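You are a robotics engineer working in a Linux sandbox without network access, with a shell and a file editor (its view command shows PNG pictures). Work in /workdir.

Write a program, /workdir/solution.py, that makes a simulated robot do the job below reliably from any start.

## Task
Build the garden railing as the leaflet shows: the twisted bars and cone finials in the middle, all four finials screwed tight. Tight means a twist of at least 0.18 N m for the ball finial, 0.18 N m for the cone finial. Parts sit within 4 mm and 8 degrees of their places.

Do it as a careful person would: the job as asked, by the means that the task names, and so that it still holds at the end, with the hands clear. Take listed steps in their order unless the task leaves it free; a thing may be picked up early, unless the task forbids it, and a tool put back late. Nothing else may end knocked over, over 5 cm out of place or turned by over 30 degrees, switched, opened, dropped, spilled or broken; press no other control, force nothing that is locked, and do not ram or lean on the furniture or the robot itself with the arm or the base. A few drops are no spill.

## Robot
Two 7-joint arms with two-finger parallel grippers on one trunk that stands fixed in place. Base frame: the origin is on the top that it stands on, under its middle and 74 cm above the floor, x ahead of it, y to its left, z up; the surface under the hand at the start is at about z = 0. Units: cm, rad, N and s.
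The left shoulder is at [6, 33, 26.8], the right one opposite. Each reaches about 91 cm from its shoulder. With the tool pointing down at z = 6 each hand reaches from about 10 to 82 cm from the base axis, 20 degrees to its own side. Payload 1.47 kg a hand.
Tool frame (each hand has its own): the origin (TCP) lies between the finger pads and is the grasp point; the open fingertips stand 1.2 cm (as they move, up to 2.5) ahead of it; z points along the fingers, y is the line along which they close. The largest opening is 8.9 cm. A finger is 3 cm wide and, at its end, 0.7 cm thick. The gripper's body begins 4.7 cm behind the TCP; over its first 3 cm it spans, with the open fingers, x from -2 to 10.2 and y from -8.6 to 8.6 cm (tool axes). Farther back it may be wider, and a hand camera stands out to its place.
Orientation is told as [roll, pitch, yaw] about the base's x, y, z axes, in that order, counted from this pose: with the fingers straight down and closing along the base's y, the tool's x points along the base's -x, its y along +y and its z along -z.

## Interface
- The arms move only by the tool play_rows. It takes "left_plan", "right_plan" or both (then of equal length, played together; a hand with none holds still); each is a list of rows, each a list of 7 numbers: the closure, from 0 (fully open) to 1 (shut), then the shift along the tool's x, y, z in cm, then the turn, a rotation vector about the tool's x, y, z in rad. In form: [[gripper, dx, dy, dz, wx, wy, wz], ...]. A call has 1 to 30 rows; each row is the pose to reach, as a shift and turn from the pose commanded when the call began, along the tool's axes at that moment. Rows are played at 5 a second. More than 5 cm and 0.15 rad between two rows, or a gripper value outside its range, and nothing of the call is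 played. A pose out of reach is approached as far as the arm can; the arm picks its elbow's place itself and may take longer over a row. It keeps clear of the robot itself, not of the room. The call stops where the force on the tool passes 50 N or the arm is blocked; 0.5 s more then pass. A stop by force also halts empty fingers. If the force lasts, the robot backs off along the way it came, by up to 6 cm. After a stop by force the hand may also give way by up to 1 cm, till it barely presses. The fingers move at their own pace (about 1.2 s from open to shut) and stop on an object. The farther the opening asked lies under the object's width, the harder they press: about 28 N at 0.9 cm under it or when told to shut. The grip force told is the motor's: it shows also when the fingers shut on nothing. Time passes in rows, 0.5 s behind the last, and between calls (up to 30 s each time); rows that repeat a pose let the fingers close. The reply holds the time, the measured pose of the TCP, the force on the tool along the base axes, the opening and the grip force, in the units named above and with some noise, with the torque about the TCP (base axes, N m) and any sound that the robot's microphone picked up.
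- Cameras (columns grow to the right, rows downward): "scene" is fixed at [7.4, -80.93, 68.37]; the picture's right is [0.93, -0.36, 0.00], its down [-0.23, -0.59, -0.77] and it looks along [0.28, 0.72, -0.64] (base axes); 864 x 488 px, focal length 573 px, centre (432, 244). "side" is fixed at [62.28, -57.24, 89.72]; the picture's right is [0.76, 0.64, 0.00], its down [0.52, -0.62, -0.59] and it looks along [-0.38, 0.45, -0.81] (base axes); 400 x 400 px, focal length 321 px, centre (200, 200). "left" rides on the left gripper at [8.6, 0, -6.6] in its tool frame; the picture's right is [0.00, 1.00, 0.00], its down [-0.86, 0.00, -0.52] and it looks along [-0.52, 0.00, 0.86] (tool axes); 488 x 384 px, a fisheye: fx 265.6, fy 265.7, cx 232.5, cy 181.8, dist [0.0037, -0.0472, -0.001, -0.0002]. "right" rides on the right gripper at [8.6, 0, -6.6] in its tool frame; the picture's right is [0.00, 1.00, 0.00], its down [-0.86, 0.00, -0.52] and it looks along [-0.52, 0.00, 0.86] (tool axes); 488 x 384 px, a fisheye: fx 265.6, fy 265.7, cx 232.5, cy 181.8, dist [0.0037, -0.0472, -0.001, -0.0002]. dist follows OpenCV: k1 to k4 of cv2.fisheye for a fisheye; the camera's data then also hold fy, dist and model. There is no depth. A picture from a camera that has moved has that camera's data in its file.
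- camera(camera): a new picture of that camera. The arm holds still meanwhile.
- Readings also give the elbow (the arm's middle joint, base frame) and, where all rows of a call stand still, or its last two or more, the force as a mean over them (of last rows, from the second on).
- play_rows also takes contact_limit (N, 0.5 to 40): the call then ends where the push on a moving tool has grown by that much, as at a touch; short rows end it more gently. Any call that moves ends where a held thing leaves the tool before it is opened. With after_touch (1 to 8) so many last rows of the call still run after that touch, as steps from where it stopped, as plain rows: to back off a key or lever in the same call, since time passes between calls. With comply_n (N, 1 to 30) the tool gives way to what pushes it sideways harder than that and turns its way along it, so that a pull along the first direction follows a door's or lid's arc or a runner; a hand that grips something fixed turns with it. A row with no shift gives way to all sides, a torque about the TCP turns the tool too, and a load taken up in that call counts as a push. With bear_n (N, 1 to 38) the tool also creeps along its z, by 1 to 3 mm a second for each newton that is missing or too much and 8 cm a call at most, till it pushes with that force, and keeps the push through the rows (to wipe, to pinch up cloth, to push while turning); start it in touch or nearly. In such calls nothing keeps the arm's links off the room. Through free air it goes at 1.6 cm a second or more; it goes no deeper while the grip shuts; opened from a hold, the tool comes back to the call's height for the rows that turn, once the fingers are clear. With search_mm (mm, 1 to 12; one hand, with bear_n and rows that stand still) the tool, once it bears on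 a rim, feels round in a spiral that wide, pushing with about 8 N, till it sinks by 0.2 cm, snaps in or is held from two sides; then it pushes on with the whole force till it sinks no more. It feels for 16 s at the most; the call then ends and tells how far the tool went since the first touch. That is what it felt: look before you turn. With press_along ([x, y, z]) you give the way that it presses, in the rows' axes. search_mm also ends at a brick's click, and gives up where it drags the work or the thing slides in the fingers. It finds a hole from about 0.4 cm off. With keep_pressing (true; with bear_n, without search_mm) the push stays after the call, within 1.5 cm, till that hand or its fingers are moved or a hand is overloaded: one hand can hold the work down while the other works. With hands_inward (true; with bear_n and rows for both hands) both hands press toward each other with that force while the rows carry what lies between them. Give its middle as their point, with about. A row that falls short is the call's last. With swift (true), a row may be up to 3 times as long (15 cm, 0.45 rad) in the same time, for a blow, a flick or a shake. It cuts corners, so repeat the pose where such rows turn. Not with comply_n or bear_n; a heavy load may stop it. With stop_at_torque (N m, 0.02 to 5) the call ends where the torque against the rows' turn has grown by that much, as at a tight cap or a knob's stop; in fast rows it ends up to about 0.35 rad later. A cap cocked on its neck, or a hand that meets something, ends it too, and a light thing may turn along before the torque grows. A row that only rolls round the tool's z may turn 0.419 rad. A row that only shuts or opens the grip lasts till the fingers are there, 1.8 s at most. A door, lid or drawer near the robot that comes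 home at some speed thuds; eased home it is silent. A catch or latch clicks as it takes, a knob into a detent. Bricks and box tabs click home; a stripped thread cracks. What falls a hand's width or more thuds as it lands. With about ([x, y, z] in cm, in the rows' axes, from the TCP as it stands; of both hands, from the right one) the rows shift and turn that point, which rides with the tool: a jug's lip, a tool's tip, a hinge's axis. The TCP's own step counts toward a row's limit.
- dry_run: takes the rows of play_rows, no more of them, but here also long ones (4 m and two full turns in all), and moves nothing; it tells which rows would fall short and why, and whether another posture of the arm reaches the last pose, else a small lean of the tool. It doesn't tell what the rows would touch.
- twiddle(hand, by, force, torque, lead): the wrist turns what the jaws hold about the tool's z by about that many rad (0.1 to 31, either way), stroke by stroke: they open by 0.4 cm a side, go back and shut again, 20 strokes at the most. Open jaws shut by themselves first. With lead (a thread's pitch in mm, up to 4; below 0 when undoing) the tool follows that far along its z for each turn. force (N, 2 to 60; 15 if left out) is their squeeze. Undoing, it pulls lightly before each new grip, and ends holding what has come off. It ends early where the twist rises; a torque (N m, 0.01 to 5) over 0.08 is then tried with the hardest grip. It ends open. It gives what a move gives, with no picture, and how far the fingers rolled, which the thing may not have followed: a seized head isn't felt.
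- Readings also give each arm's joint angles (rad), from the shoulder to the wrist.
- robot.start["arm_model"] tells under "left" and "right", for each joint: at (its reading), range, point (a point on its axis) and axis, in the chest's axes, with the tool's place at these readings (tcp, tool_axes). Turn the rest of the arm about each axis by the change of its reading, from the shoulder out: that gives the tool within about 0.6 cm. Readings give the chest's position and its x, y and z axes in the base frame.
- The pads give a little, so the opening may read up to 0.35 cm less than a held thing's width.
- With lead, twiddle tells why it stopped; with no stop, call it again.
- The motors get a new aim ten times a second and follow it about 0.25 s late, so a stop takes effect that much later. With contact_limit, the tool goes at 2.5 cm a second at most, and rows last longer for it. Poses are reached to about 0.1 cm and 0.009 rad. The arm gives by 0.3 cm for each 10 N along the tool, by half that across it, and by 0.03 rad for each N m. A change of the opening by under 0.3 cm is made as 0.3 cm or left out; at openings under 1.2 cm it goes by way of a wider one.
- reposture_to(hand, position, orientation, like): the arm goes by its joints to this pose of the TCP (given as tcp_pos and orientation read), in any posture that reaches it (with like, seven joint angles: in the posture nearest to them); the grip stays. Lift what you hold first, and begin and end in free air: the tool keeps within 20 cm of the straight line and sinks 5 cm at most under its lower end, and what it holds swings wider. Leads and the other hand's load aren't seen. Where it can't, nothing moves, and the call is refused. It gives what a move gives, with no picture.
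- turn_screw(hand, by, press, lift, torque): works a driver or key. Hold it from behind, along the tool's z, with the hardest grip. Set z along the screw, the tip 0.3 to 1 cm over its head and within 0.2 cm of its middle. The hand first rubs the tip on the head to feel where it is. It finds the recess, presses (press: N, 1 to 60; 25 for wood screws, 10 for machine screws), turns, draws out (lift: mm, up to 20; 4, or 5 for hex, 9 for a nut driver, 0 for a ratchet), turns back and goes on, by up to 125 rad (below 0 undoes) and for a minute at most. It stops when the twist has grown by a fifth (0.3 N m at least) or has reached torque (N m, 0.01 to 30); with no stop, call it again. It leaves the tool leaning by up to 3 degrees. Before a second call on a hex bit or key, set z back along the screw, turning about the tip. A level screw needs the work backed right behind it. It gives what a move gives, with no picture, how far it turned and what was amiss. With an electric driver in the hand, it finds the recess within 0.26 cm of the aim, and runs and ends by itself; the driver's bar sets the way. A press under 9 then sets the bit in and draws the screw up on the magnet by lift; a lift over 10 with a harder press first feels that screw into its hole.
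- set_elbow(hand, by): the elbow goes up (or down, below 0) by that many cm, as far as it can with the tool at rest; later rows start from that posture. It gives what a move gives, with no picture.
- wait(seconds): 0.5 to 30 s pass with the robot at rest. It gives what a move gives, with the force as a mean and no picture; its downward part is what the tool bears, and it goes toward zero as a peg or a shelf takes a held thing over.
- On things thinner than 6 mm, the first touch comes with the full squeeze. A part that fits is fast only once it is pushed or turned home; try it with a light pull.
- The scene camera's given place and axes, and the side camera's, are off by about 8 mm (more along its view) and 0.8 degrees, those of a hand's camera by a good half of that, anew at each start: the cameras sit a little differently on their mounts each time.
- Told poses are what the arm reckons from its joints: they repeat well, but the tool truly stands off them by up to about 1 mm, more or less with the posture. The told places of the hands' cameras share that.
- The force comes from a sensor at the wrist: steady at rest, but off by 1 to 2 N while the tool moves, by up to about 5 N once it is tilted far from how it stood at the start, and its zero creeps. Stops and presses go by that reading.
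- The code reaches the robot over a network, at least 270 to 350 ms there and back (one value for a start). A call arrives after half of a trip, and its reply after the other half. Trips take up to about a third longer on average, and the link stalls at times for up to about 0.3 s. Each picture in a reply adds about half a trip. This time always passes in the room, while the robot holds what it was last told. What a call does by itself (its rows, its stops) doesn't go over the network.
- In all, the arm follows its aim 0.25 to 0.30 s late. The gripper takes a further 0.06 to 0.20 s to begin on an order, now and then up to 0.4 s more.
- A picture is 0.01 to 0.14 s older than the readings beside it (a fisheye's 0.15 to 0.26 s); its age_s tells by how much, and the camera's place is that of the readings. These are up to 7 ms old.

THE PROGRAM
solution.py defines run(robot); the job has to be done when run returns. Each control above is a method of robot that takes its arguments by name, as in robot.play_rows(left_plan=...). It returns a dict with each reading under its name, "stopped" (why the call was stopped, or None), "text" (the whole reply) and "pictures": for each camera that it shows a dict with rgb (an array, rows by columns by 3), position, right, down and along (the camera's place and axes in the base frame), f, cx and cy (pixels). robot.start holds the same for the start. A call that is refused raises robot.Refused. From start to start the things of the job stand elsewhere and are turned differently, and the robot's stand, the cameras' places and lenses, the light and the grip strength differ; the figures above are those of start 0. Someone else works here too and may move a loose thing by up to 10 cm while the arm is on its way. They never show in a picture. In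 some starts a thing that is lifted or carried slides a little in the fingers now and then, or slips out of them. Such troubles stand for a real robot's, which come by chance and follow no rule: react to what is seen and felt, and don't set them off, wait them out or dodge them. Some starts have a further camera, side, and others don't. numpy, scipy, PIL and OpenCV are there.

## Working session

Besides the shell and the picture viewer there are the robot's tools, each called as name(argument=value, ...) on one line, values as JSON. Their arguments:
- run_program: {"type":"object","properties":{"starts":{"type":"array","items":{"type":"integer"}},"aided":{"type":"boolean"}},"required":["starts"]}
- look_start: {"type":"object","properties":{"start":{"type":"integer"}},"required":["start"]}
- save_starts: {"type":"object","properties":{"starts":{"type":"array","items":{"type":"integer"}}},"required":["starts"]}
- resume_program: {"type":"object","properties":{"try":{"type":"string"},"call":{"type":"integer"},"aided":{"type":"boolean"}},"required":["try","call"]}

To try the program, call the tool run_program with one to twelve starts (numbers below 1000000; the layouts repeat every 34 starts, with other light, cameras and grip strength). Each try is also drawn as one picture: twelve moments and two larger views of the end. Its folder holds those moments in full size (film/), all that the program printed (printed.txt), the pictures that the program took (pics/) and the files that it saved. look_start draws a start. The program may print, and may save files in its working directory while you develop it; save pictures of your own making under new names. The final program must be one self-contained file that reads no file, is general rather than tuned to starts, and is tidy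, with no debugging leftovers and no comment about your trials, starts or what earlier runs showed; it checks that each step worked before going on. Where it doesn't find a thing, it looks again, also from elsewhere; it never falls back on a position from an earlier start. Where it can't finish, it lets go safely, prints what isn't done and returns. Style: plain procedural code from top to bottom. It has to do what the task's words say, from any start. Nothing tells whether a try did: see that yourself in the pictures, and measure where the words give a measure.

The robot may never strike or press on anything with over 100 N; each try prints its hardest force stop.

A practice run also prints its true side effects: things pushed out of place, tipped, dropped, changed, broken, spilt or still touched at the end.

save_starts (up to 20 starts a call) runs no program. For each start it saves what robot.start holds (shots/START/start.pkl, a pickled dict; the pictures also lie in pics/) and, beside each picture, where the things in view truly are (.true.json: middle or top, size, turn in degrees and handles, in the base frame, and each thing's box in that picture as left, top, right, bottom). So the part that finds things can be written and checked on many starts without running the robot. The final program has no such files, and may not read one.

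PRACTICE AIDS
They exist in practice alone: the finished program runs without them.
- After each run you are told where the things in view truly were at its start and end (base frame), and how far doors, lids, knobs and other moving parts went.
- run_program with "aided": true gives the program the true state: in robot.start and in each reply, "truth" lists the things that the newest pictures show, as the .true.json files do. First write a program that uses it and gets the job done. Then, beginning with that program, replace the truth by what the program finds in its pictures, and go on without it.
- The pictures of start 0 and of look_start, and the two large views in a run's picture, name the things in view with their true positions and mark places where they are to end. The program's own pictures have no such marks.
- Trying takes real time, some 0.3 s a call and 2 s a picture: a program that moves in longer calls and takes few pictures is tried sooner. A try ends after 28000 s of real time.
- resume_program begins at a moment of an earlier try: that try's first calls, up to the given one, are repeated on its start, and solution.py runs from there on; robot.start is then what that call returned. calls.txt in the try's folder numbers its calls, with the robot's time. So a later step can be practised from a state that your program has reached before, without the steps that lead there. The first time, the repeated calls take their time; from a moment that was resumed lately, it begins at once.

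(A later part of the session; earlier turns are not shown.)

```bash
cd /workdir; sed -n 1,420p dev/p4_find.py
```

```text
# ---------------------------------------------------------------- the things on the table

def foot():
    return S["foot"]["pose"]


def of_kind(*kinds):
    return [thing for thing in S["things"] if thing["kind"] in kinds]


def built():
    return [thing for thing in S["things"] if "seat" in thing]


def loose(*kinds):
    return [thing for thing in of_kind(*kinds) if "seat" not in thing]


def besides(*things):
    """All things that have a place, but for these."""
    return [thing for thing in S["things"] if thing["pose"] is not None and all(thing is not each for each in things)]


def forget(*things):
    S["things"] = besides(*things)


def missing(kind):
    return COUNTS[kind] - len(of_kind(kind))


def lying(frame):
    return lean(frame) > 0.9


def middle_of(kind, frame):
    return apply(frame, (0, 0, MIDDLES[kind]))


def drawn(things):
    return [(SHAPES[thing["kind"]], thing["pose"]) for thing in things if thing["kind"] not in ("block", "rest")]


def railing_shape():
    return joined([(SHAPES["foot"], np.eye(4))] + [(SHAPES[thing["kind"]], thing["seat"]) for thing in built()])


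def move_foot(frame):
    S["foot"]["pose"] = frame
    for thing in built():
        thing["pose"] = frame @ thing["seat"]


# ---------------------------------------------------------------- finding things in the pictures

CELL, CORNER = 0.5, np.array([-15.0, -90.0])
CELLS = CORNER + CELL * np.stack(np.indices((230, 330)), -1)
TINTS = ("iron", "copper", "brass", "wood", "paper", "light")
TINT_OF = {"knuckle": "copper", **dict.fromkeys(FINIALS, "brass"), **dict.fromkeys(BARS + RAILS, "iron")}
LEVELS = np.arange(0.6, 16)  # heights at which long parts are looked for
REST_TOP = 1.2
PERCHES = (2.3, 3.9, 5.5, 17.0, 20.8)  # heights of a round part that rests on another thing
TEMPLATES = {  # (tint, height, patch, weight) in the thing's own frame
    "foot": [("iron", 2.6, rectangle(15.5, 1.2), 0.5),
             *[("iron", 1.3, rectangle(1.1, 1.4, x, y), 0.125) for x in (-14, 14) for y in (-3.9, 3.9)],
             *[("iron", 1.3, rectangle(10.5, 0.7, 0, y), -0.4) for y in (-4, 4)],
             *[("iron", 1.3, rectangle(0.6, 4, x), -0.1) for x in (-17.8, 17.8)]],
    "block": [*[("light", 4, rectangle(10, 0.7, 0, y), 0.7) for y in (-2.7, 2.7)],
              *[("light", 4, rectangle(0.5, 3.2, x), 0.3) for x in (-9.6, 9.6)],
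              *[("light", 4, rectangle(10, 0.5, 0, y), -0.7) for y in (-4.7, 4.7)],
              *[("light", 4, rectangle(0.5, 3.2, x), -0.3) for x in (-11.5, 11.5)],
              ("wood", 4, rectangle(12, 5), 0.5), *[("iron", 9, rectangle(0.5, 0.5, x), 0.15) for x in BLOCK_X]],
    "leaflet": [("paper", 1.3, rectangle(20, 0.4, 0, -8.1), 0.4), ("wood", 0, rectangle(20, 0.6, 0, -10.9), 0.3),
                *[("paper", z, rectangle(0.5, 1.2, side * x, 0.7 * z - 9.5), weight)
                  for x, weight in ((20.2, 0.1), (22.2, -0.1)) for z in (4, 9, 20) for side in (-1, 1)]],
}
POSTURES = {"knuckle": (0, 1.22, 1.57), "ball": (0, 1.52), "cone": (0, 1.5, 1.76)}  # how far a round part leans at rest


def tints(view):
    """How much (0 to 255) each pixel looks like each material, judged against the wood of the table."""
    if "tints" not in view:
        logs = np.log(view["image"] + 6)
        tone = np.stack([logs[..., 1], logs[..., 0] - logs[..., 1], logs[..., 1] - logs[..., 2]], -1)
        seen = tone[::4, ::4][view["free"][::4, ::4] > 0]
        warmth = seen[:, 1] / 2 + seen[:, 2]
        wood = np.percentile(warmth, 80)
        for _ in range(3):
            near = abs(warmth - wood) < 0.12
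            wood = np.median(warmth[near])
        light, red, yellow = np.moveaxis(tone - np.median(seen[near], 0), -1, 0)
        grey, dark = np.clip(-(red / 2 + yellow + 0.08) / 0.17, 0, 1), np.clip(-(light + 0.45) / 0.4, 0, 1)
        copper = np.clip((red - yellow / 4 - 0.07) / 0.12, 0, 1)
        brass = np.clip((yellow - 1.3 * red - 0.12) / 0.15, 0, 1)
        paper, coloured = grey * np.clip((light + 0.15) / 0.3, 0, 1), np.maximum(copper, brass)
        iron = np.maximum(grey * np.clip((0.35 - light) / 0.3, 0, 1), dark) * (1 - coloured)
        shares = (iron, copper, brass, (1 - grey) * (1 - coloured), paper, np.clip(light / 1.2 + 0.5, 0, 1))
        view["tints"] = {tint: np.uint8(255 * share) for tint, share in zip(TINTS, shares)}
    return view["tints"]


def coarse_rays(view):
    """The directions of sight through every fourth pixel."""
    return rays(view, np.stack(np.indices(view["free"].shape)[::-1], -1)[2::4, 2::4])


def full_size(view, mask):
    return cv2.resize(np.uint8(mask), view["free"].shape[::-1], interpolation=cv2.INTER_NEAREST)


def unblocked(view):
    """The view without the robot's own body and, once it is known, the leaflet."""
    balls = [(0, 0, 4, 5), (-3, 0, 10, 6), *[(-6, 0, z, 5) for z in range(16, 70, 7)]]
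    for hand in HANDS:
        points, axes, tools = chain(hand, view["joints"][hand][None])
        centres, radii = link_spheres(points, axes)
        balls += [(*shoulder(hand)[:2], z, 5.8) for z in range(3, 34, 4)] + list(np.column_stack([centres[0], radii]))
        if hand != view["hand"]:
            balls += [(*apply(tools[0], (2, 0, z)), 8.5) for z in (-2, -10, -20)]
    balls = np.array(balls)
    out = balls[:, :3] - view["eye"][:3, 3]
    limits = np.sqrt(np.maximum((out ** 2).sum(1) - balls[:, 3] ** 2, 0))
    hidden = full_size(view, (coarse_rays(view) @ out.T > limits).any(-1))
    tints(view)
    return without(dict(view, free=view["free"] & (1 - hidden)), drawn(of_kind("leaflet")))


def over_table(view):
    """The view without what lies beyond the table's edges."""
    lines = coarse_rays(view)
    spots = view["eye"][:3, 3] + lines * view["eye"][2, 3] / np.maximum(-lines[..., 2:], 0.01)
    return dict(view, free=view["free"] & full_size(view, on_table(spots, 1)))


def charter(views):
    """Returns chart(tint, height): the tint on a level plane, as the mean of the views, in cells."""
    charts = {}

    def chart(tint, height):
        if (tint, height) not in charts:
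            points = np.float32(np.dstack([CELLS, np.full(CELLS.shape[:2], height)]))
            layer = "wood" if tint == "seen" else tint
            seen = total = 0
            for view in views:
                eye = np.float32(view["eye"])
                pixels, out = project(dict(view, eye=eye), points), points - eye[:3, 3]
                weight = sample(view["free"], pixels) * (1600 / np.einsum("...k,...k", out, out))
                seen, total = seen + weight, total + weight * sample(tints(view)[layer], pixels)
            total = 1.2 * (total / 255 - seen / 2) if tint == "light" else total / 255
            charts["seen", height], charts[layer, height] = seen, total / (seen + 0.1)
        return charts[tint, height]

    return chart


def patch_mask(polygon, frame, size, corner):
    corners = (apply(frame, level(polygon, 0))[:, 1::-1] - corner[::-1]) / CELL
    fine = np.zeros(np.array(size) * 3, np.float32)
    cv2.fillPoly(fine, [np.int32(np.round((corners * 3 + 1) * 16))], 1, cv2.LINE_8, 4)
    return cv2.resize(fine, size[::-1], interpolation=cv2.INTER_AREA)


def match(chart, template, turns=np.pi, count=60):
    """The level pose on the table at which a template fits the charts best, and its score."""
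    reach = int(max(np.hypot(*np.array(patch).T).max() for _, _, patch, _ in template) / CELL) + 2
    best = (None, -np.inf)
    for yaw in np.arange(count) * turns / count:
        kernels = {}
        for tint, height, patch, weight in template:
            mask = patch_mask(patch, flat_pose(0, 0, 0, yaw), (2 * reach + 1,) * 2, np.full(2, -reach * CELL))
            kernels[tint, height] = kernels.get((tint, height), 0) + mask * weight / mask.sum()
        score = sum(cv2.filter2D(chart(*key), -1, kernel, borderType=cv2.BORDER_CONSTANT)
                    for key, kernel in kernels.items())
        cell = np.unravel_index(np.argmax(np.where(on_table(CELLS), score, -9)), score.shape)
        if score[cell] > best[1]:
            best = (flat_pose(*CELLS[cell], 0, yaw), float(score[cell]))
    return best


def on_table(points, margin=0):
    far, right, left = S["edges"]
    x, y = points[..., 0], points[..., 1]
    return (x > -10 + margin) & (x < far - margin) & (y > right + margin) & (y < left - margin)


def table_edges(chart):
    """Where the table ends ahead of the robot, to its right and to its left."""
    seen = np.minimum(chart("seen", 0), 0.3)
    wood, edges = chart("wood", 0) * seen, []
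    scans = [(0, slice(90, 270), 120, 1), (1, slice(40, 160), 110, -1), (1, slice(40, 160), 250, 1)]
    for axis, band, start, step in scans:
        share = np.moveaxis(wood, axis, 0)[:, band].sum(1) / (np.moveaxis(seen, axis, 0)[:, band].sum(1) + 1e-6)
        bare = np.flatnonzero(share[start::step] < 0.4)
        edges.append(CORNER[axis] + CELL * (start + step * (bare[0] if len(bare) else len(share[start::step]))))
    return edges


def nearest_views(views, point, count):
    """The views that show the point best."""
    def badness(view):
        around = point + np.array([(0, 0, 0), (2, 0, 0), (-2, 0, 0), (0, 2, 0), (0, -2, 0)])
        hidden = 1 - sample(view["free"], project(view, around)[None]).mean()
        return norm(view["eye"][:3, 3] - point) * (1 + 4 * hidden)
    return sorted(views, key=badness)[:count]


def views_for(kind, point, views, known):
    """The views that show a part at the point best, without the known things that may hide it or be taken for it."""
    clear = []
    for view in nearest_views(views, point, 6):
        line = np.linspace(point, view["eye"][:3, 3], 50)[3:]
        masked = [thing for thing in known if kind not in PROFILES or TINT_OF.get(thing["kind"]) == TINT_OF[kind]
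                  or box_distance(boxes_of(thing), line).min() < 1.2]
        clear.append(without(view, drawn(masked)))
    return nearest_views(clear, point, 4)


def overlap(views, kind, frame):
    """How well a part's silhouettes agree with the pixels of its colour there (intersection over union)."""
    both = either = 1e-6
    for view in views:
        mask = silhouette(view, apply(frame, SHAPES[kind]["points"]), SHAPES[kind])
        x, y, width, height = cv2.boundingRect(mask)
        rim = int(0.8 * view["f"] / norm(view["eye"][:3, 3] - middle_of(kind, frame))) + 1
        window = np.s_[max(y - rim, 0):y + height + rim, max(x - rim, 0):x + width + rim]
        mask, tint = mask[window], tints(view)[TINT_OF[kind]][window] / 255
        free = view["free"][window] * cv2.dilate(mask, np.ones((2 * rim + 1,) * 2, np.uint8))
        both, either = both + (np.minimum(mask, tint) * free).sum(), either + (np.maximum(mask, tint) * free).sum()
    return both / either


def shown(views, kind, frame):
    """The share of a part's silhouettes that is not masked."""
    masks = [silhouette(view, apply(frame, SHAPES[kind]["points"]), SHAPES[kind]) for view in views]
    free = sum((mask & view["free"]).sum() for mask, view in zip(masks, views))
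    return free / (sum(mask.sum() for mask in masks) + 1)


def lowest(kind, frame):
    return apply(frame, SHAPES[kind]["points"])[:, 2].min()


def grounded(kind, frame):
    return raised(frame, -lowest(kind, frame))


def roll_of(frame):
    return np.arctan2(frame[2, 1], frame[2, 2])


def on_face(frame):
    """Whether a rail in this pose lies level on one of its faces, or all but."""
    return abs(frame[2, 0]) < 0.025 and abs(wrap(roll_of(frame), np.pi / 2)) < 0.3


def refit(kind, frame, views, reaches=(8, 5, 3, 2, 2), anyhow=False):
    """Fits a resting thing anew, as it rests or else anyhow. Returns its pose and the quality."""
    model, about = SHAPES[kind], flat_pose(*middle_of(kind, frame), heading(frame[:3, 0]))
    if kind in RAILS and on_face(frame) and not anyhow:
        roll = roll_of(frame) - wrap(roll_of(frame), np.pi / 2)
        frame = about @ pose(axes=turn((roll, 0, 0))) @ pose((0, 0, -MIDDLES[kind]))
        spread = (0.7, 0.7, 0.2, 0, 0, 0.1)
    elif kind in RAILS:
        spread = (0.7, 0.7, 0.7, 0.3, 0.05, 0.1) if anyhow else (0.7, 0.7, 0.2, 0.1, 0.02, 0.1)
    elif kind in BARS and lean(frame) < 0.3:
        spread = (0.7, 0.7, 0.7, 0.03, 0.03, 0.3) if anyhow else (0.7, 0.7, 0, 0.005, 0.005, 0.01)
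        about = pose(apply(frame, (0, 0, 2)))
        model = dict(model, points=np.maximum(model["points"], (-1, -1, BLOCK_TOP - BLOCK_FLOOR)))
    else:
        about = flat_pose(*middle_of(kind, frame), heading(frame[:3, 2]))
        spread = (0.7, 0.7, 0.5 * anyhow, 0, 0.15 * anyhow, 0.2 * (kind not in PROFILES or lean(frame) > 0.1))
    return fit_pose(views, model, frame, spread, reaches, about)


def bores_shown(views, frame):
    """How dark a knuckle's bore shows in each view that should see it."""
    darkness = []
    for view, (height, side) in product(views, ((KNUCKLE_HIGH, 1), (0, -1))):
        points = apply(frame, level([(0, 0), *circle(0.68, 8)], height))
        line = view["eye"][:3, 3] - points[0]
        if side * frame[:3, 2] @ line > 0.3 * norm(line):
            red = sample(view["image"], project(view, points)[None])[0, :, 0] + 5
            darkness.append(np.clip(1 - red[0] / np.median(red[1:]), -0.2, 0.5))
    return darkness


def likeness(views, kind, frame):
    return overlap(views, kind, frame) + (0.4 * sum(bores_shown(views, frame)) / len(views) if kind == "knuckle" else 0)


def judged(kind, frame, views, reaches=(5, 3, 2, 2), anyhow=False):
    """Fits a part anew. Returns (score, kind, pose); a part that does not rest flat on the table scores less."""
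    frame, quality = refit(kind, frame, views, reaches, anyhow)
    if kind in RAILS and anyhow and on_face(frame):
        return judged(kind, frame, views, reaches[-3:])
    if kind in BARS and anyhow and abs(frame[2, 2]) < 0.04 and middle_of(kind, frame)[2] < 1.35:
        frame = flat_pose(*frame[:2, 3], 0, heading(frame[:3, 2])) @ pose(axes=turn((0, np.pi / 2, 0)))
        return judged(kind, grounded(kind, frame), views, reaches)
    share, sunk = 0.7 if kind in PROFILES else 0.4, max(-lowest(kind, frame), 0)
    doubt = anyhow * (0.09 if kind == "straight" else 0.03) + 0.15 * max(sunk - 0.15, 0)
    doubt += max(0.45 - shown(views, kind, frame), 0)
    return share * likeness(views, kind, frame) + (1 - share) * quality - doubt, kind, raised(frame, sunk)


def best_of(entries, kind=None):
    return max((entry for entry in entries if kind in (None, entry[1])), key=lambda entry: entry[0])


def perched(points):
    """Whether a round part with its middle at these points could rest on or against another thing."""
    return box_distance(fixtures(loose(*PROFILES)), points) < 1.9


def identify_round(kinds, spot, views):
    """How each of the round parts might lie or stand at the spot. Returns (score, kind, pose) entries."""
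    found, anyhow = [], bool(perched(spot[None])[0])
    for kind in kinds:
        for tilt in POSTURES[kind] + (0.6, 2.3)[:anyhow * (1 + (kind in FINIALS))]:
            frames = [flat_pose(*spot, yaw) @ pose(axes=turn((0, tilt, 0))) @ pose((0, 0, -MIDDLES[kind]))
                      for yaw in spins(16 if tilt else 1)]
            frames = [raised(grounded(kind, frame), max(spot[2] - 1.45, 0)) for frame in frames]
            frames.sort(key=lambda frame: -likeness(views, kind, frame))
            for frame in frames[:1] + [frame for frame in frames if frame[:2, 2] @ frames[0][:2, 2] < -0.15][:1]:
                if spot[2] < 2 and tilt in POSTURES[kind]:
                    found.append(judged(kind, frame, views))
                if anyhow:
                    found.append(judged(kind, frame, views, anyhow=True))
    debug("identify", spot, [(kind[0] + str(round(lean(frame), 1)), round(float(score), 2)) for score, kind, frame in sorted(found, key=lambda e: -e[0])[:4]])
    return found


def long_fits(kinds, middle, along, views):
    """Fits of the bars or rails in all ways in which they might lie or stand along a line."""
    along = along * np.copysign(1, along[2])
    flat, reaches = flat_pose(*middle, heading(along)), (6, 4, 3, 2)
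    sloped = flat @ pose(axes=turn((0, -np.arcsin(along[2]), 0)))
    if kinds[0] in RAILS:
        poses = [(kind, pose(axes=turn((roll, 0, 0))) @ pose((0, 0, -0.4)), abs(roll) != 0.7)
                 for kind in kinds for roll in (0, 0.7, -0.7, 1.57, -1.57, 3.14)[:4 if kind == "straight" else 6]]
    else:
        poses = [(kinds[-1], pose(axes=turn((0, end * np.pi / 2, 0))) @ flat_pose(0, 0, -reach, spin), True)
                 for end in (1, -1)[:1 + (along[2] < 0.8)] for reach in (6, 8)
                 for spin in (0, 0.8)[:1 + (along[2] > 0.8)]]
    found = [judged(kind, sloped @ own, views, reaches, True) for kind, own, _ in poses]
    if along[2] < 0.15 and middle[2] < 3.5:
        found += [judged(kind, raised(grounded(kind, flat @ own), height), views, reaches)
                  for kind, own, stable in poses if stable for height in (0, REST_TOP)[:1 + (own[2, 2] > 0.9)]]
    return found


def line_of(kind, frame):
    """The middle and the direction of a rail, or of a bar's dark body."""
    return (middle_of(kind, frame), frame[:3, 0]) if kind in RAILS else (apply(frame, UP * BAR_BODY / 2), frame[:3, 2])


def identify_long(kinds, line, views, found=()):
    """How each of the bars or rails might lie or stand near the line. Returns entries as above, with those given."""
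    found, rails = list(found), kinds[0] in RAILS
    for _ in range(1 if found else 2):
        found += long_fits(kinds, *line, views)
        for kind in kinds:
            frame = best_of(found, kind if rails else None)[2]
            along = line_of(kind, frame)[1]
            settled = on_face(frame) if rails else abs(along[2]) < 0.02
            shift = max(np.arange(-5, 5.1, 0.5), key=lambda shift: overlap(views, kind, shifted(frame, along * shift)))
            found += [judged(kind, shifted(frame, along * by), views, anyhow=not settled) for by in {0, shift}]
        line = line_of(*best_of(found)[1:])
    debug("identify", *line, [(kind[:2] + str(round(lean(frame), 1)), round(float(score), 2)) for score, kind, frame in sorted(found, key=lambda e: -e[0])[:6]])
    return found


def blobs(chart, tint):
    """Places in space where the charts show a round part of this tint, the clearest first."""
    found = []
    for height in (1.3, *PERCHES):
        allowed = on_table(CELLS, 1) & (height < 2 or perched(np.dstack([CELLS, np.full(CELLS.shape[:2], height)])))
        values = chart(tint, height) * np.minimum(chart("seen", height) + 0.3, 1)
        values = cv2.GaussianBlur(values, (0, 0), 1.2) * allowed
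        while values.max() > 0.2 and len(found) < 60:
            spot, strength = CELLS[np.unravel_index(values.argmax(), values.shape)], values.max()
            for _ in range(3):
                weight = np.maximum(values - 0.4 * strength, 0) * (np.linalg.norm(CELLS - spot, axis=2) < 2.6)
                spot = (CELLS * weight[..., None]).sum((0, 1)) / weight.sum()
            found.append((strength - 0.04 * (height > 2), np.r_[spot, height]))
            values[np.linalg.norm(CELLS - spot, axis=2) < 3.0] = 0
    return [spot for _, spot in sorted(found, key=lambda entry: -entry[0])]


def iron_volume(views):
    """How much each cell of the space over the table looks like iron; cells that are not seen get a middling value."""
    chart = charter(views)
    seen = np.stack([chart("seen", height) for height in LEVELS], -1)
    return (np.stack([chart("iron", height) for height in LEVELS], -1) * seen + 0.2) / (seen + 0.7)


def probe(volume, points):
    """The mean of a volume over each row of points."""
    cells = (points - (*CORNER, LEVELS[0])) / (CELL, CELL, 1)
    return map_coordinates(volume, cells.T, order=1, mode="nearest").mean(0)


def unlikeliness(points):
    """How far rows of points on long parts are from resting: sunk into things, off the table, or touching nothing."""
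    room, low = box_distance(solid_boxes(of_kind("rest")), points), points[..., 2].min(-1)
    afloat = np.maximum(np.minimum(room.min(-1) - 1.2, low - 1.8), 0)
    return 0.5 * ((room < 0) | ~on_table(points, 2)).mean(-1) + 0.12 * afloat


def clearest_line(views, length, flank):
    """The (middle, direction) of the line in space that shows iron best, with none beside it; None if there is none."""
    volume = iron_volume(views) - 0.6 * S["clutter"]
    cells = np.argwhere((volume > 0.45) & (volume - cv2.blur(volume, (11, 11)) > 0.2))
    seeds = (*CORNER, LEVELS[0]) + (CELL, CELL, 1) * cells
    seeds = seeds[box_distance(fixtures(of_kind("rest")), seeds) > 0]
    if len(seeds) < 5:
        return None
    ends = seeds[S["dice"].integers(len(seeds), size=(400000, 2))]
    ends = ends[abs(np.linalg.norm(ends[:, 0] - ends[:, 1], axis=1) - 0.6 * length) < 0.4 * length][:8000]
```

```bash
cd /workdir; sed -n 420,800p dev/p4_find.py
```

```text
    ends = ends[abs(np.linalg.norm(ends[:, 0] - ends[:, 1], axis=1) - 0.6 * length) < 0.4 * length][:8000]
    best = None
    for blur in (2, 2, 1, 1, 0.5, 0.5, 0.3, 0.2) if len(ends) else ():
        middles, ways = ends.mean(1), ends[:, 1] - ends[:, 0]
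        ways /= np.linalg.norm(ways, axis=1)[:, None]
        points = middles[:, None] + ways[:, None] * np.linspace(-length / 2, length / 2, 16)[:, None]
        across = np.cross(ways, (0.01, 0, 1))
        across *= flank / np.linalg.norm(across, axis=1)[:, None]
        on, *beside = [probe(volume, points + side * across[:, None]) for side in (0, 1, -1)]
        sunk = np.maximum(0.4 - points[..., 2].min(1), 0)
        scores = on - np.maximum(*beside) - sunk - 0.15 * abs(ways[:, 2]) - unlikeliness(points)
        order = np.argsort(-scores)[:40]
        best = (middles[order[0]], ways[order[0]]) if scores[order[0]] > 0.18 else None
        ends = np.repeat(points[order][:, [0, -1]], 50, 0)
        ends[1:] += S["dice"].normal(size=ends[1:].shape) * blur * S["dice"].random((len(ends) - 1, 1, 1))
    debug("line", round(scores.max(), 2) if len(ends) else None, best)
    return best


def identify_again(kinds, thing, views, known):
    """How each of these like parts might lie or stand where one of them was found before."""
    kind, frame = thing["kind"], thing["pose"]
    views = views_for(kind, middle_of(kind, frame), views, known)
    if kind in PROFILES:
        return identify_round(kinds, np.r_[middle_of(kind, frame)[:2], lowest(kind, frame) + 1.3], views)
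    found = [judged(each, frame, views, (8, 5, 3, 2, 2), anyhow) for each in kinds for anyhow in (False, True)]
    return identify_long(kinds, line_of(*best_of(found)[1:]), views, found)


def candidates(kinds, views, earlier):
    """Yields fits for one place after another: where parts were found earlier, then where the charts suggest one."""
    tint, finds = TINT_OF[kinds[0]], []
    for k, thing in enumerate(earlier):
        fits = identify_again(kinds, thing, views, besides() + sure(finds) + earlier[k + 1:])
        finds.append(as_find(fits))
        yield finds[-1]
    like = [thing for thing in besides() + sure(finds) if TINT_OF.get(thing["kind"], "iron") == tint]
    views_left = [without(view, drawn(like)) for view in views]
    for spot in blobs(charter(views_left), tint) if tint != "iron" else ():
        if all(norm(spot - middle_of(find["kind"], find["pose"])) > 2.5 for find in finds):
            near = views_for(kinds[0], spot, views, besides() + sure(finds))
            finds.append(as_find(identify_round(kinds, spot, near)))
            yield finds[-1]
    while tint == "iron" and (line := clearest_line(views_left, *((26, 2.8) if kinds[0] in RAILS else (13, 2)))):
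        finds.append(as_find(identify_long(kinds, line, views_for(kinds[0], line[0], views, besides() + sure(finds)))))
        views_left = [without(view, drawn(finds[-1:])) for view in views_left]
        yield finds[-1]


def doubted(kind, frame):
    """How often a part at this place has not shown as expected from close by."""
    return sum(norm(middle_of(kind, frame) - spot) < 1.0 for spot in S["doubts"])


def as_find(fits):
    score, kind, frame = best_of(fits)
    if kind not in PROFILES:
        middle, along = line_of(kind, frame)
        points = middle + along * np.linspace(*((-13, 13) if kind in RAILS else (-6.5, 12)), 16)[:, None]
        score -= unlikeliness(points) + 0.25 * probe(S["clutter"], points[:12])
    return {"score": score - 0.08 * doubted(kind, frame), "kind": kind, "pose": frame, "fits": fits}


def sure(finds, least=0.5):
    return [find for find in finds if find["score"] > least]


def find_parts(kinds, views, earlier):
    """Adds what the views show of the missing parts of these like kinds, and returns these things."""
    slots, finds = [kind for kind in kinds for _ in range(missing(kind))], []
    earlier = [thing for thing in earlier if thing["kind"] in kinds]
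    for find in candidates([kind for kind in kinds if missing(kind)], views, earlier) if slots else ():
        finds.append(find)
        if len(sure(finds, 0.7)) == len(slots) or len(finds) == len(slots) + 4:
            break
    finds = sorted(sure(finds), key=lambda find: -find["score"])[:len(slots)]
    allotments = [[best_of(find["fits"], kind) for find, kind in zip(finds, order)]
                  for order in permutations(slots, len(finds))]
    things = []
    for _, kind, frame in max(allotments, key=lambda entries: sum(entry[0] for entry in entries)):
        debug("found", kind, round(_, 2), middle_of(kind, frame), round(lean(frame), 2))
        if kind in ("knuckle", "straight") and frame[2, 2] < 0:
            frame = frame @ pose((0, 0, 2 * MIDDLES[kind]), DOWNWARD)
        things.append({"kind": kind, "pose": frame})
    S["things"] += things
    return things


def find_block(views):
    """Finds the block where it was, or else anywhere."""
    block = S["block"]
    views = [without(view, drawn([S["foot"], *built()])) for view in views]
    frame, quality = refit("block", block["pose"], nearest_views(views, block["pose"][:3, 3], 5))
    if quality < 0.55 or not of_kind("block"):
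        frame, score = match(charter(views), TEMPLATES["block"])
        frame, quality = refit("block", facing_as(frame, block["pose"]), nearest_views(views, frame[:3, 3], 5))
        quality *= score > 0.6
    debug("block", round(quality, 2))
    if quality > 0.35:
        block["pose"] = frame
        S["things"] = [*besides(block), block]


def facing_as(frame, before):
    """The pose of a long thing whose ends are alike, with its x pointing the way it did before."""
    return frame @ flat_pose(0, 0, 0, np.pi * (frame[:3, 0] @ before[:3, 0] < 0))


def fit_in_block(kind, x, views):
    near = nearest_views(views, S["block"]["pose"][:3, 3], 4)
    return refit(kind, S["block"]["pose"] @ pose((x, 0, BLOCK_FLOOR)), near, (8, 6, 4, 3, 2, 2))


def find_standing_bars(views):
    views = [without(view, drawn(built())) for view in views]
    for x, kind in zip(BLOCK_X, S["block"]["bars"]) if of_kind("block") else ():
        frame, quality = fit_in_block(kind, x, views)
        shows = (quality > 0.45 + 0.08 * doubted(kind, frame)
                 and overlap(nearest_views(views, frame[:3, 3], 4), kind, frame) > 0.13)
        debug("bar", kind, x, round(quality, 2), round(overlap(nearest_views(views, frame[:3, 3], 4), kind, frame), 2))
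        if shows and missing(kind) and all(apart(frame, bar["pose"])[0] > 2 for bar in loose(*BARS)):
            S["things"].append({"kind": kind, "pose": frame, "stowed": True})


def calibrate(views, fingers=False):
    """Fits the foot, how differently the two arms reckon its place, and the mounts of both hand cameras to the views.

    Once the mounts are roughly known, the hands' own fingers in the pictures settle them for things close by.
    """
    clear, start = [without(view, drawn(besides(S["foot"]))) for view in views], foot()
    whole = [dict(view, free=np.ones_like(view["free"])) for view in views if fingers and view["gap"] > OPEN - 0.1]

    def arrange(x):
        mounts = {hand: S["mount"][hand] + change for hand, change in zip(HANDS, x[6:].reshape(2, 6))}
        frame = nudged(start, (x[0], x[1], 0, 0, 0, x[2]))
        frames = {hand: shifted(frame, side * x[3:6]) for hand, side in zip(HANDS, (1, -1))}
        scene = [(view, SHAPES["foot"], frames[view["hand"]]) for view in clear]
        scene += [(view, SHAPES["open fingers"], view["tool"]) for view in whole]
        return [(dict(view, eye=nudged(view["told"], mounts[view["hand"]])), *rest) for view, *rest in scene]

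    x, quality = fit(arrange, [1, 1, 0.1] + [0.02] * 3 + ([0.4] * 3 + [0.01] * 3) * 2, (10, 7, 5, 3, 2, 2))
    debug("calibrate", len(views), x, round(quality, 2))
    if quality < (0.45 if fingers else 0.6):
        raise Astray("the foot rail is not in the same place in all pictures")
    move_foot(nudged(start, (x[0], x[1], 0, 0, 0, x[2])))
    for hand, change in zip(HANDS, x[6:].reshape(2, 6)):
        S["mount"][hand] = S["mount"][hand] + change
    for view in views:
        remount(view)


def fit_railing(views, start, reaches=(8, 5, 3, 2, 2)):
    """Fits the foot with all that is built on it, and keeps the result if it is good. Returns whether it is."""
    views = [without(view, drawn(besides(S["foot"], *built()))) for view in views]
    frame, quality = fit_pose(views, railing_shape(), start, (0.5, 0.5, 0, 0, 0, 0.03), reaches)
    debug("railing", (inverse(foot()) @ frame)[:2, 3], round(quality, 2))
    if quality > 0.4:
        move_foot(frame)
    return quality > 0.4


def find_railing(views):
    """Finds the railing near its last place, or else anywhere in the views. Returns whether it is found."""
    if not fit_railing(views, foot()):
        frame, _ = match(charter([unblocked(view) for view in views]), TEMPLATES["foot"])
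        return fit_railing(views, facing_as(frame, foot()))
    return True


# ---------------------------------------------------------------- looking round

OVERVIEW = [(26, 6, 0.0), (50, 18, 0.6), (34, 22, 1.57), (46, 10, 3.14)]  # x, y and yaw of the left hand
ROUND_FOOT = [(0.9, 0.5, 0, 0.35), (0.9, -0.1, 0, -0.3), (2.3, 0.3, 0.35, 0), (3.7, 0.55, 0, -0.3), (3.7, 0, 0, 0.3),
              (5.2, 0.3, -0.35, 0)]  # the hand's yaw, pitch and roll, and how far to the right the foot is to show
UNSEEN = (pose((70, 0, 0)), (49, 200, 27), 0)  # where things may stand as long as none is known


def fence(far, right, left):
    """Walls ahead of the robot and at its sides."""
    return [(pose((far + 50, 0, 50)), (50, 300, 100), 0), (pose((0, max(left, 47) + 50, 50)), (300, 50, 100), 0),
            (pose((0, min(right, -47) - 50, 50)), (300, 50, 100), 0)]


def view_from(hand, tools):
    """A list with the picture from the best of these (tool pose, cost) pairs, or an empty one."""
    employ(hand)
    ranked = choose(hand, [{"path": [tool], "cost": cost} for tool, cost in tools], gap_now(hand), stances=STANCES[:3])
    return [look(hand)] if go(ranked, least=0.8, tries=4) else []


def view_at(point, distances, yaws, pitches):
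    """A list with one picture of the point, by either hand; earlier distances, yaws and pitches are preferred."""
    tools = [(facing(point, distance, yaw, pitch), 0.5 * (a + c) + 0.25 * b)
             for a, distance in enumerate(distances) for b, yaw in enumerate(yaws) for c, pitch in enumerate(pitches)]
    for hand in (S["busy"], other(S["busy"])):
        options = [{"path": [tool], "cost": cost} for tool, cost in tools]
        ranked = choose(hand, options, OPEN, alone=True, stances=STANCES[:1])
        views = any(option["room"] > 1 for option in ranked) and view_from(hand, tools)
        if views:
            return views
    return []


def overview():
    """Pictures of the whole table, taken from above all that may stand on it."""
    views, room = [], S["room"]
    S["room"] = [UNSEEN, *room]
    label("over")
    for hand in (S["busy"], other(S["busy"])):
        side = 1 if hand == "left" else -1
        for x, y, yaw in OVERVIEW:
            views += view_from(hand, [(tool_pose((x, side * y, 42), side * (yaw + more), 0.1), abs(more))
                                      for more in (0, 0.3, -0.3)])
    S["room"] = room
    if len(views) < 3:
        raise Stuck("the hands cannot get to where the table is seen")
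    return views


def foot_views():
    """Close pictures of the foot from many sides, by both hands."""
    views, middle = [], foot()[:3, 3] + 2 * UP
    label("cal")
    for hand in (S["busy"], other(S["busy"])):
        side, bearing = (1 if hand == "left" else -1), heading(middle - shoulder(hand))
        for yaw, pitch, roll, right in ROUND_FOOT:
            views += view_from(hand, [(facing(middle, distance, bearing + side * (yaw + more), pitch, roll, right),
                                       abs(more) + distance / 10)
                                      for more in (0, 0.3, -0.3) for distance in (26, 30, 35, 41)])
    return views


def find_block_and_bars(views):
    views = [unblocked(view) for view in views]
    find_block(views)
    find_standing_bars(views)


def find_missing(views, earlier=()):
    """Finds the missing parts that the views show, first where they were found earlier, and returns them."""
    views = [over_table(unblocked(view)) for view in views]
    return [thing for kinds in (RAILS, BARS, ("knuckle",), FINIALS) for thing in find_parts(kinds, views, earlier)]


def study(thing, views):
    """Close pictures of a thing from two opposite sides, as far as the views do not hold them."""
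    kind, middle, more = thing["kind"], middle_of(thing["kind"], thing["pose"]), []
    across = heading(thing["pose"][:3, 0 if kind in RAILS else 2] + 0.01 * (middle - shoulder(S["busy"]))) + np.pi / 2
    boxes = fixtures([thing])

    def open_to(eye):
        return box_distance(boxes, np.linspace(middle, eye, 40)[4:]).min() > 0.6

    eyes = [view["eye"][:3, 3] for view in views if norm(view["eye"][:3, 3] - middle) < 36
            and sample(view["free"], project(view, middle[None, None]))]
    label("study " + kind)
    for side in (across, across + np.pi):
        if not any(open_to(eye) and (middle - eye)[:2] @ (np.cos(side), np.sin(side)) > 5 for eye in eyes):
            yaws = sorted(side + np.array([0, 0.5, -0.5, 1, -1]),
                          key=lambda yaw: not open_to((facing(middle, 24, yaw) @ LENS)[:3, 3]))
            more += view_at(middle, (23, 28, 34), yaws, (0, 0.3))
    return more


def take_stock(views, finds=()):
    """Makes sure of these finds from close by, and then of the missing parts. Returns the views with the new ones."""
    finds = finds or find_missing(views)
    for _ in range(3):
        count, places = len(views), [middle_of(thing["kind"], thing["pose"]) for thing in finds]
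        for thing in finds:
            views = views + study(thing, views)
        if len(views) == count:
            break
        forget(*finds)
        finds = [thing for thing in find_missing(views, finds)
                 if all(norm(middle_of(thing["kind"], thing["pose"]) - place) > 3 for place in places)]
    return views


def ripple(view, frame):
    """How strongly the picture's brightness along a bar in this pose rises and falls in step with a twist."""
    heights = np.arange(3.5, 12, 0.1)
    window, axis = np.hanning(len(heights)), apply(frame, heights[:, None] * UP)
    across = np.cross(frame[:3, 2], view["eye"][:3, 3] - axis.mean(0))
    points = axis[:, None] + np.linspace(-0.7, 0.7, 11)[:, None] * across / norm(across)
    grey = np.log(sample(view["image"], project(view, points)).mean(2) + 10)
    wave = window * np.exp(2j * np.pi * heights / TWIST_PITCH)
    return abs(wave @ (grey - np.average(grey, 0, window))).mean() / window.sum()


def tell_bars_apart(views):
    """Looks at the block from both sides to learn which two of its holes hold the twisted bars."""
    label("block")
    frame, close = S["block"]["pose"], []
    for turns in ((0, 0.4, -0.4, 0.8, -0.8), (0.3, -0.3, 0.6, -0.6)):
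        for side in (1, -1):
            yaws = heading(side * frame[:3, 1]) + np.array(turns)
            close += view_at(frame[:3, 3] + 9 * UP, (27, 32, 38), yaws, (-0.2, 0.1))
        bars = [fit_in_block("plain", x, close or views)[0] for x in BLOCK_X]
        twist = [sum(ripple(view, bar) for view in close) for bar in bars]
        debug("twist", np.array(twist) * 10)
        if sorted(twist)[2] > 1.4 * sorted(twist)[1]:
            S["block"]["bars"] = ["twisted" if amount >= sorted(twist)[2] else "plain" for amount in twist]
            return views + close
    raise Astray("the twisted bars cannot be told from the plain ones")


def complete_stock(views, needed, finds=()):
    """Takes stock; as long as a needed kind is short, looks more closely at one part of the table after another."""
    views = take_stock(views, finds)
    far, right, left = S["edges"]
    spots = [np.array([x, y, 0]) for x in np.arange(6, far, 22) for y in np.linspace(right + 10, left - 10, 5)]
    while spots and any(map(missing, needed)):
        seen = charter([unblocked(view) for view in views])("seen", 1.3)
        spots.sort(key=lambda spot: np.median(seen[np.linalg.norm(CELLS - spot[:2], axis=2) < 12]))
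        label("more")
        debug("short of", [kind for kind in COUNTS if missing(kind)])
        for spot in spots[:5]:
            views = views + view_at(spot, (38, 46, 54), spins(8), (0.3, -0.1))
        del spots[:5]
        views = take_stock(views)
    debug("stock", " ".join(f"{thing['kind'][:3]}{thing['pose'][:3, 3].round(1)}{'L' * lying(thing['pose'])}" for thing in besides(*built())))


def first_survey():
    """Finds the room, the foot and the loose things, and how the hand cameras sit on their mounts."""
    links = np.vstack([link_spheres(*chain(hand, joints_now(hand)[None])[:2])[0][0] for hand in HANDS])
    S.update(things=[], edges=(100, -90, 75), block={"kind": "block", "pose": np.eye(4), "bars": BARS * 2},
             clutter=np.zeros((*CELLS.shape[:2], len(LEVELS)), np.float32))
    S["room"] = [UNSEEN, *fence(max(68, links[:, 0].max() + 16), links[:, 1].min() - 14, links[:, 1].max() + 14)]
    for hand in ("right", "left", "right"):
        park(hand)
    S["room"] = fence(68, 0, 0)
    views = high = overview()
    frame, score = match(charter([unblocked(view) for view in views]), TEMPLATES["leaflet"], 2 * np.pi, 120)
    if score > 0.6:
        S["things"].append({"kind": "leaflet", "pose": frame})
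    chart = charter([unblocked(view) for view in views])
    S["edges"] = table_edges(chart)
    S["foot"] = {"kind": "foot", "pose": match(chart, TEMPLATES["foot"])[0]}
    S["things"].append(S["foot"])
    calibrate(views)
    for leaflet in of_kind("leaflet"):
        leaflet["pose"] = refit("leaflet", leaflet["pose"], views)[0]
    find_block_and_bars(views)
    if not of_kind("block"):
        raise Astray("the bars are not found")
    finds = find_missing(views)
    S["room"] = fence(*S["edges"])
    views = views + foot_views()
    calibrate(views)
    calibrate(views, fingers=True)
    find_block([unblocked(view) for view in views])
    views = tell_bars_apart(views)
    forget(*loose(*BARS))
    find_standing_bars(views)
    complete_stock(views, COUNTS, [thing for thing in finds if thing["kind"] not in BARS])
    S["things"] += [{"kind": "rest", "pose": flat_pose(*rail["pose"][:2, 3], 0, heading(rail["pose"][:3, 0]))}
                    for rail in of_kind("straight") if rail["pose"][2, 3] > REST_TOP / 2]
    bare = [without(over_table(unblocked(view)), drawn(besides())) for view in high]
    S["clutter"] = np.maximum(iron_volume(bare) - 0.3, 0)


def in_place(thing, views):
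    """Whether the views leave no doubt that a part is where it was."""
    kind, frame = thing["kind"], thing["pose"]
    near = views_for(kind, middle_of(kind, frame), [unblocked(view) for view in views], besides(thing))
    share = overlap(near, kind, frame)
    debug("in place", kind, round(share, 2))
    return share > 0.35


def survey(kind):
    """Looks the table over again after something has moved."""
    views = overview()
    if not find_railing(views):
        raise Astray("the railing is not found")
    forget(*[thing for thing in loose(*COUNTS) if not in_place(thing, views)])
    find_block_and_bars(views)
    complete_stock(views, [kind])
```

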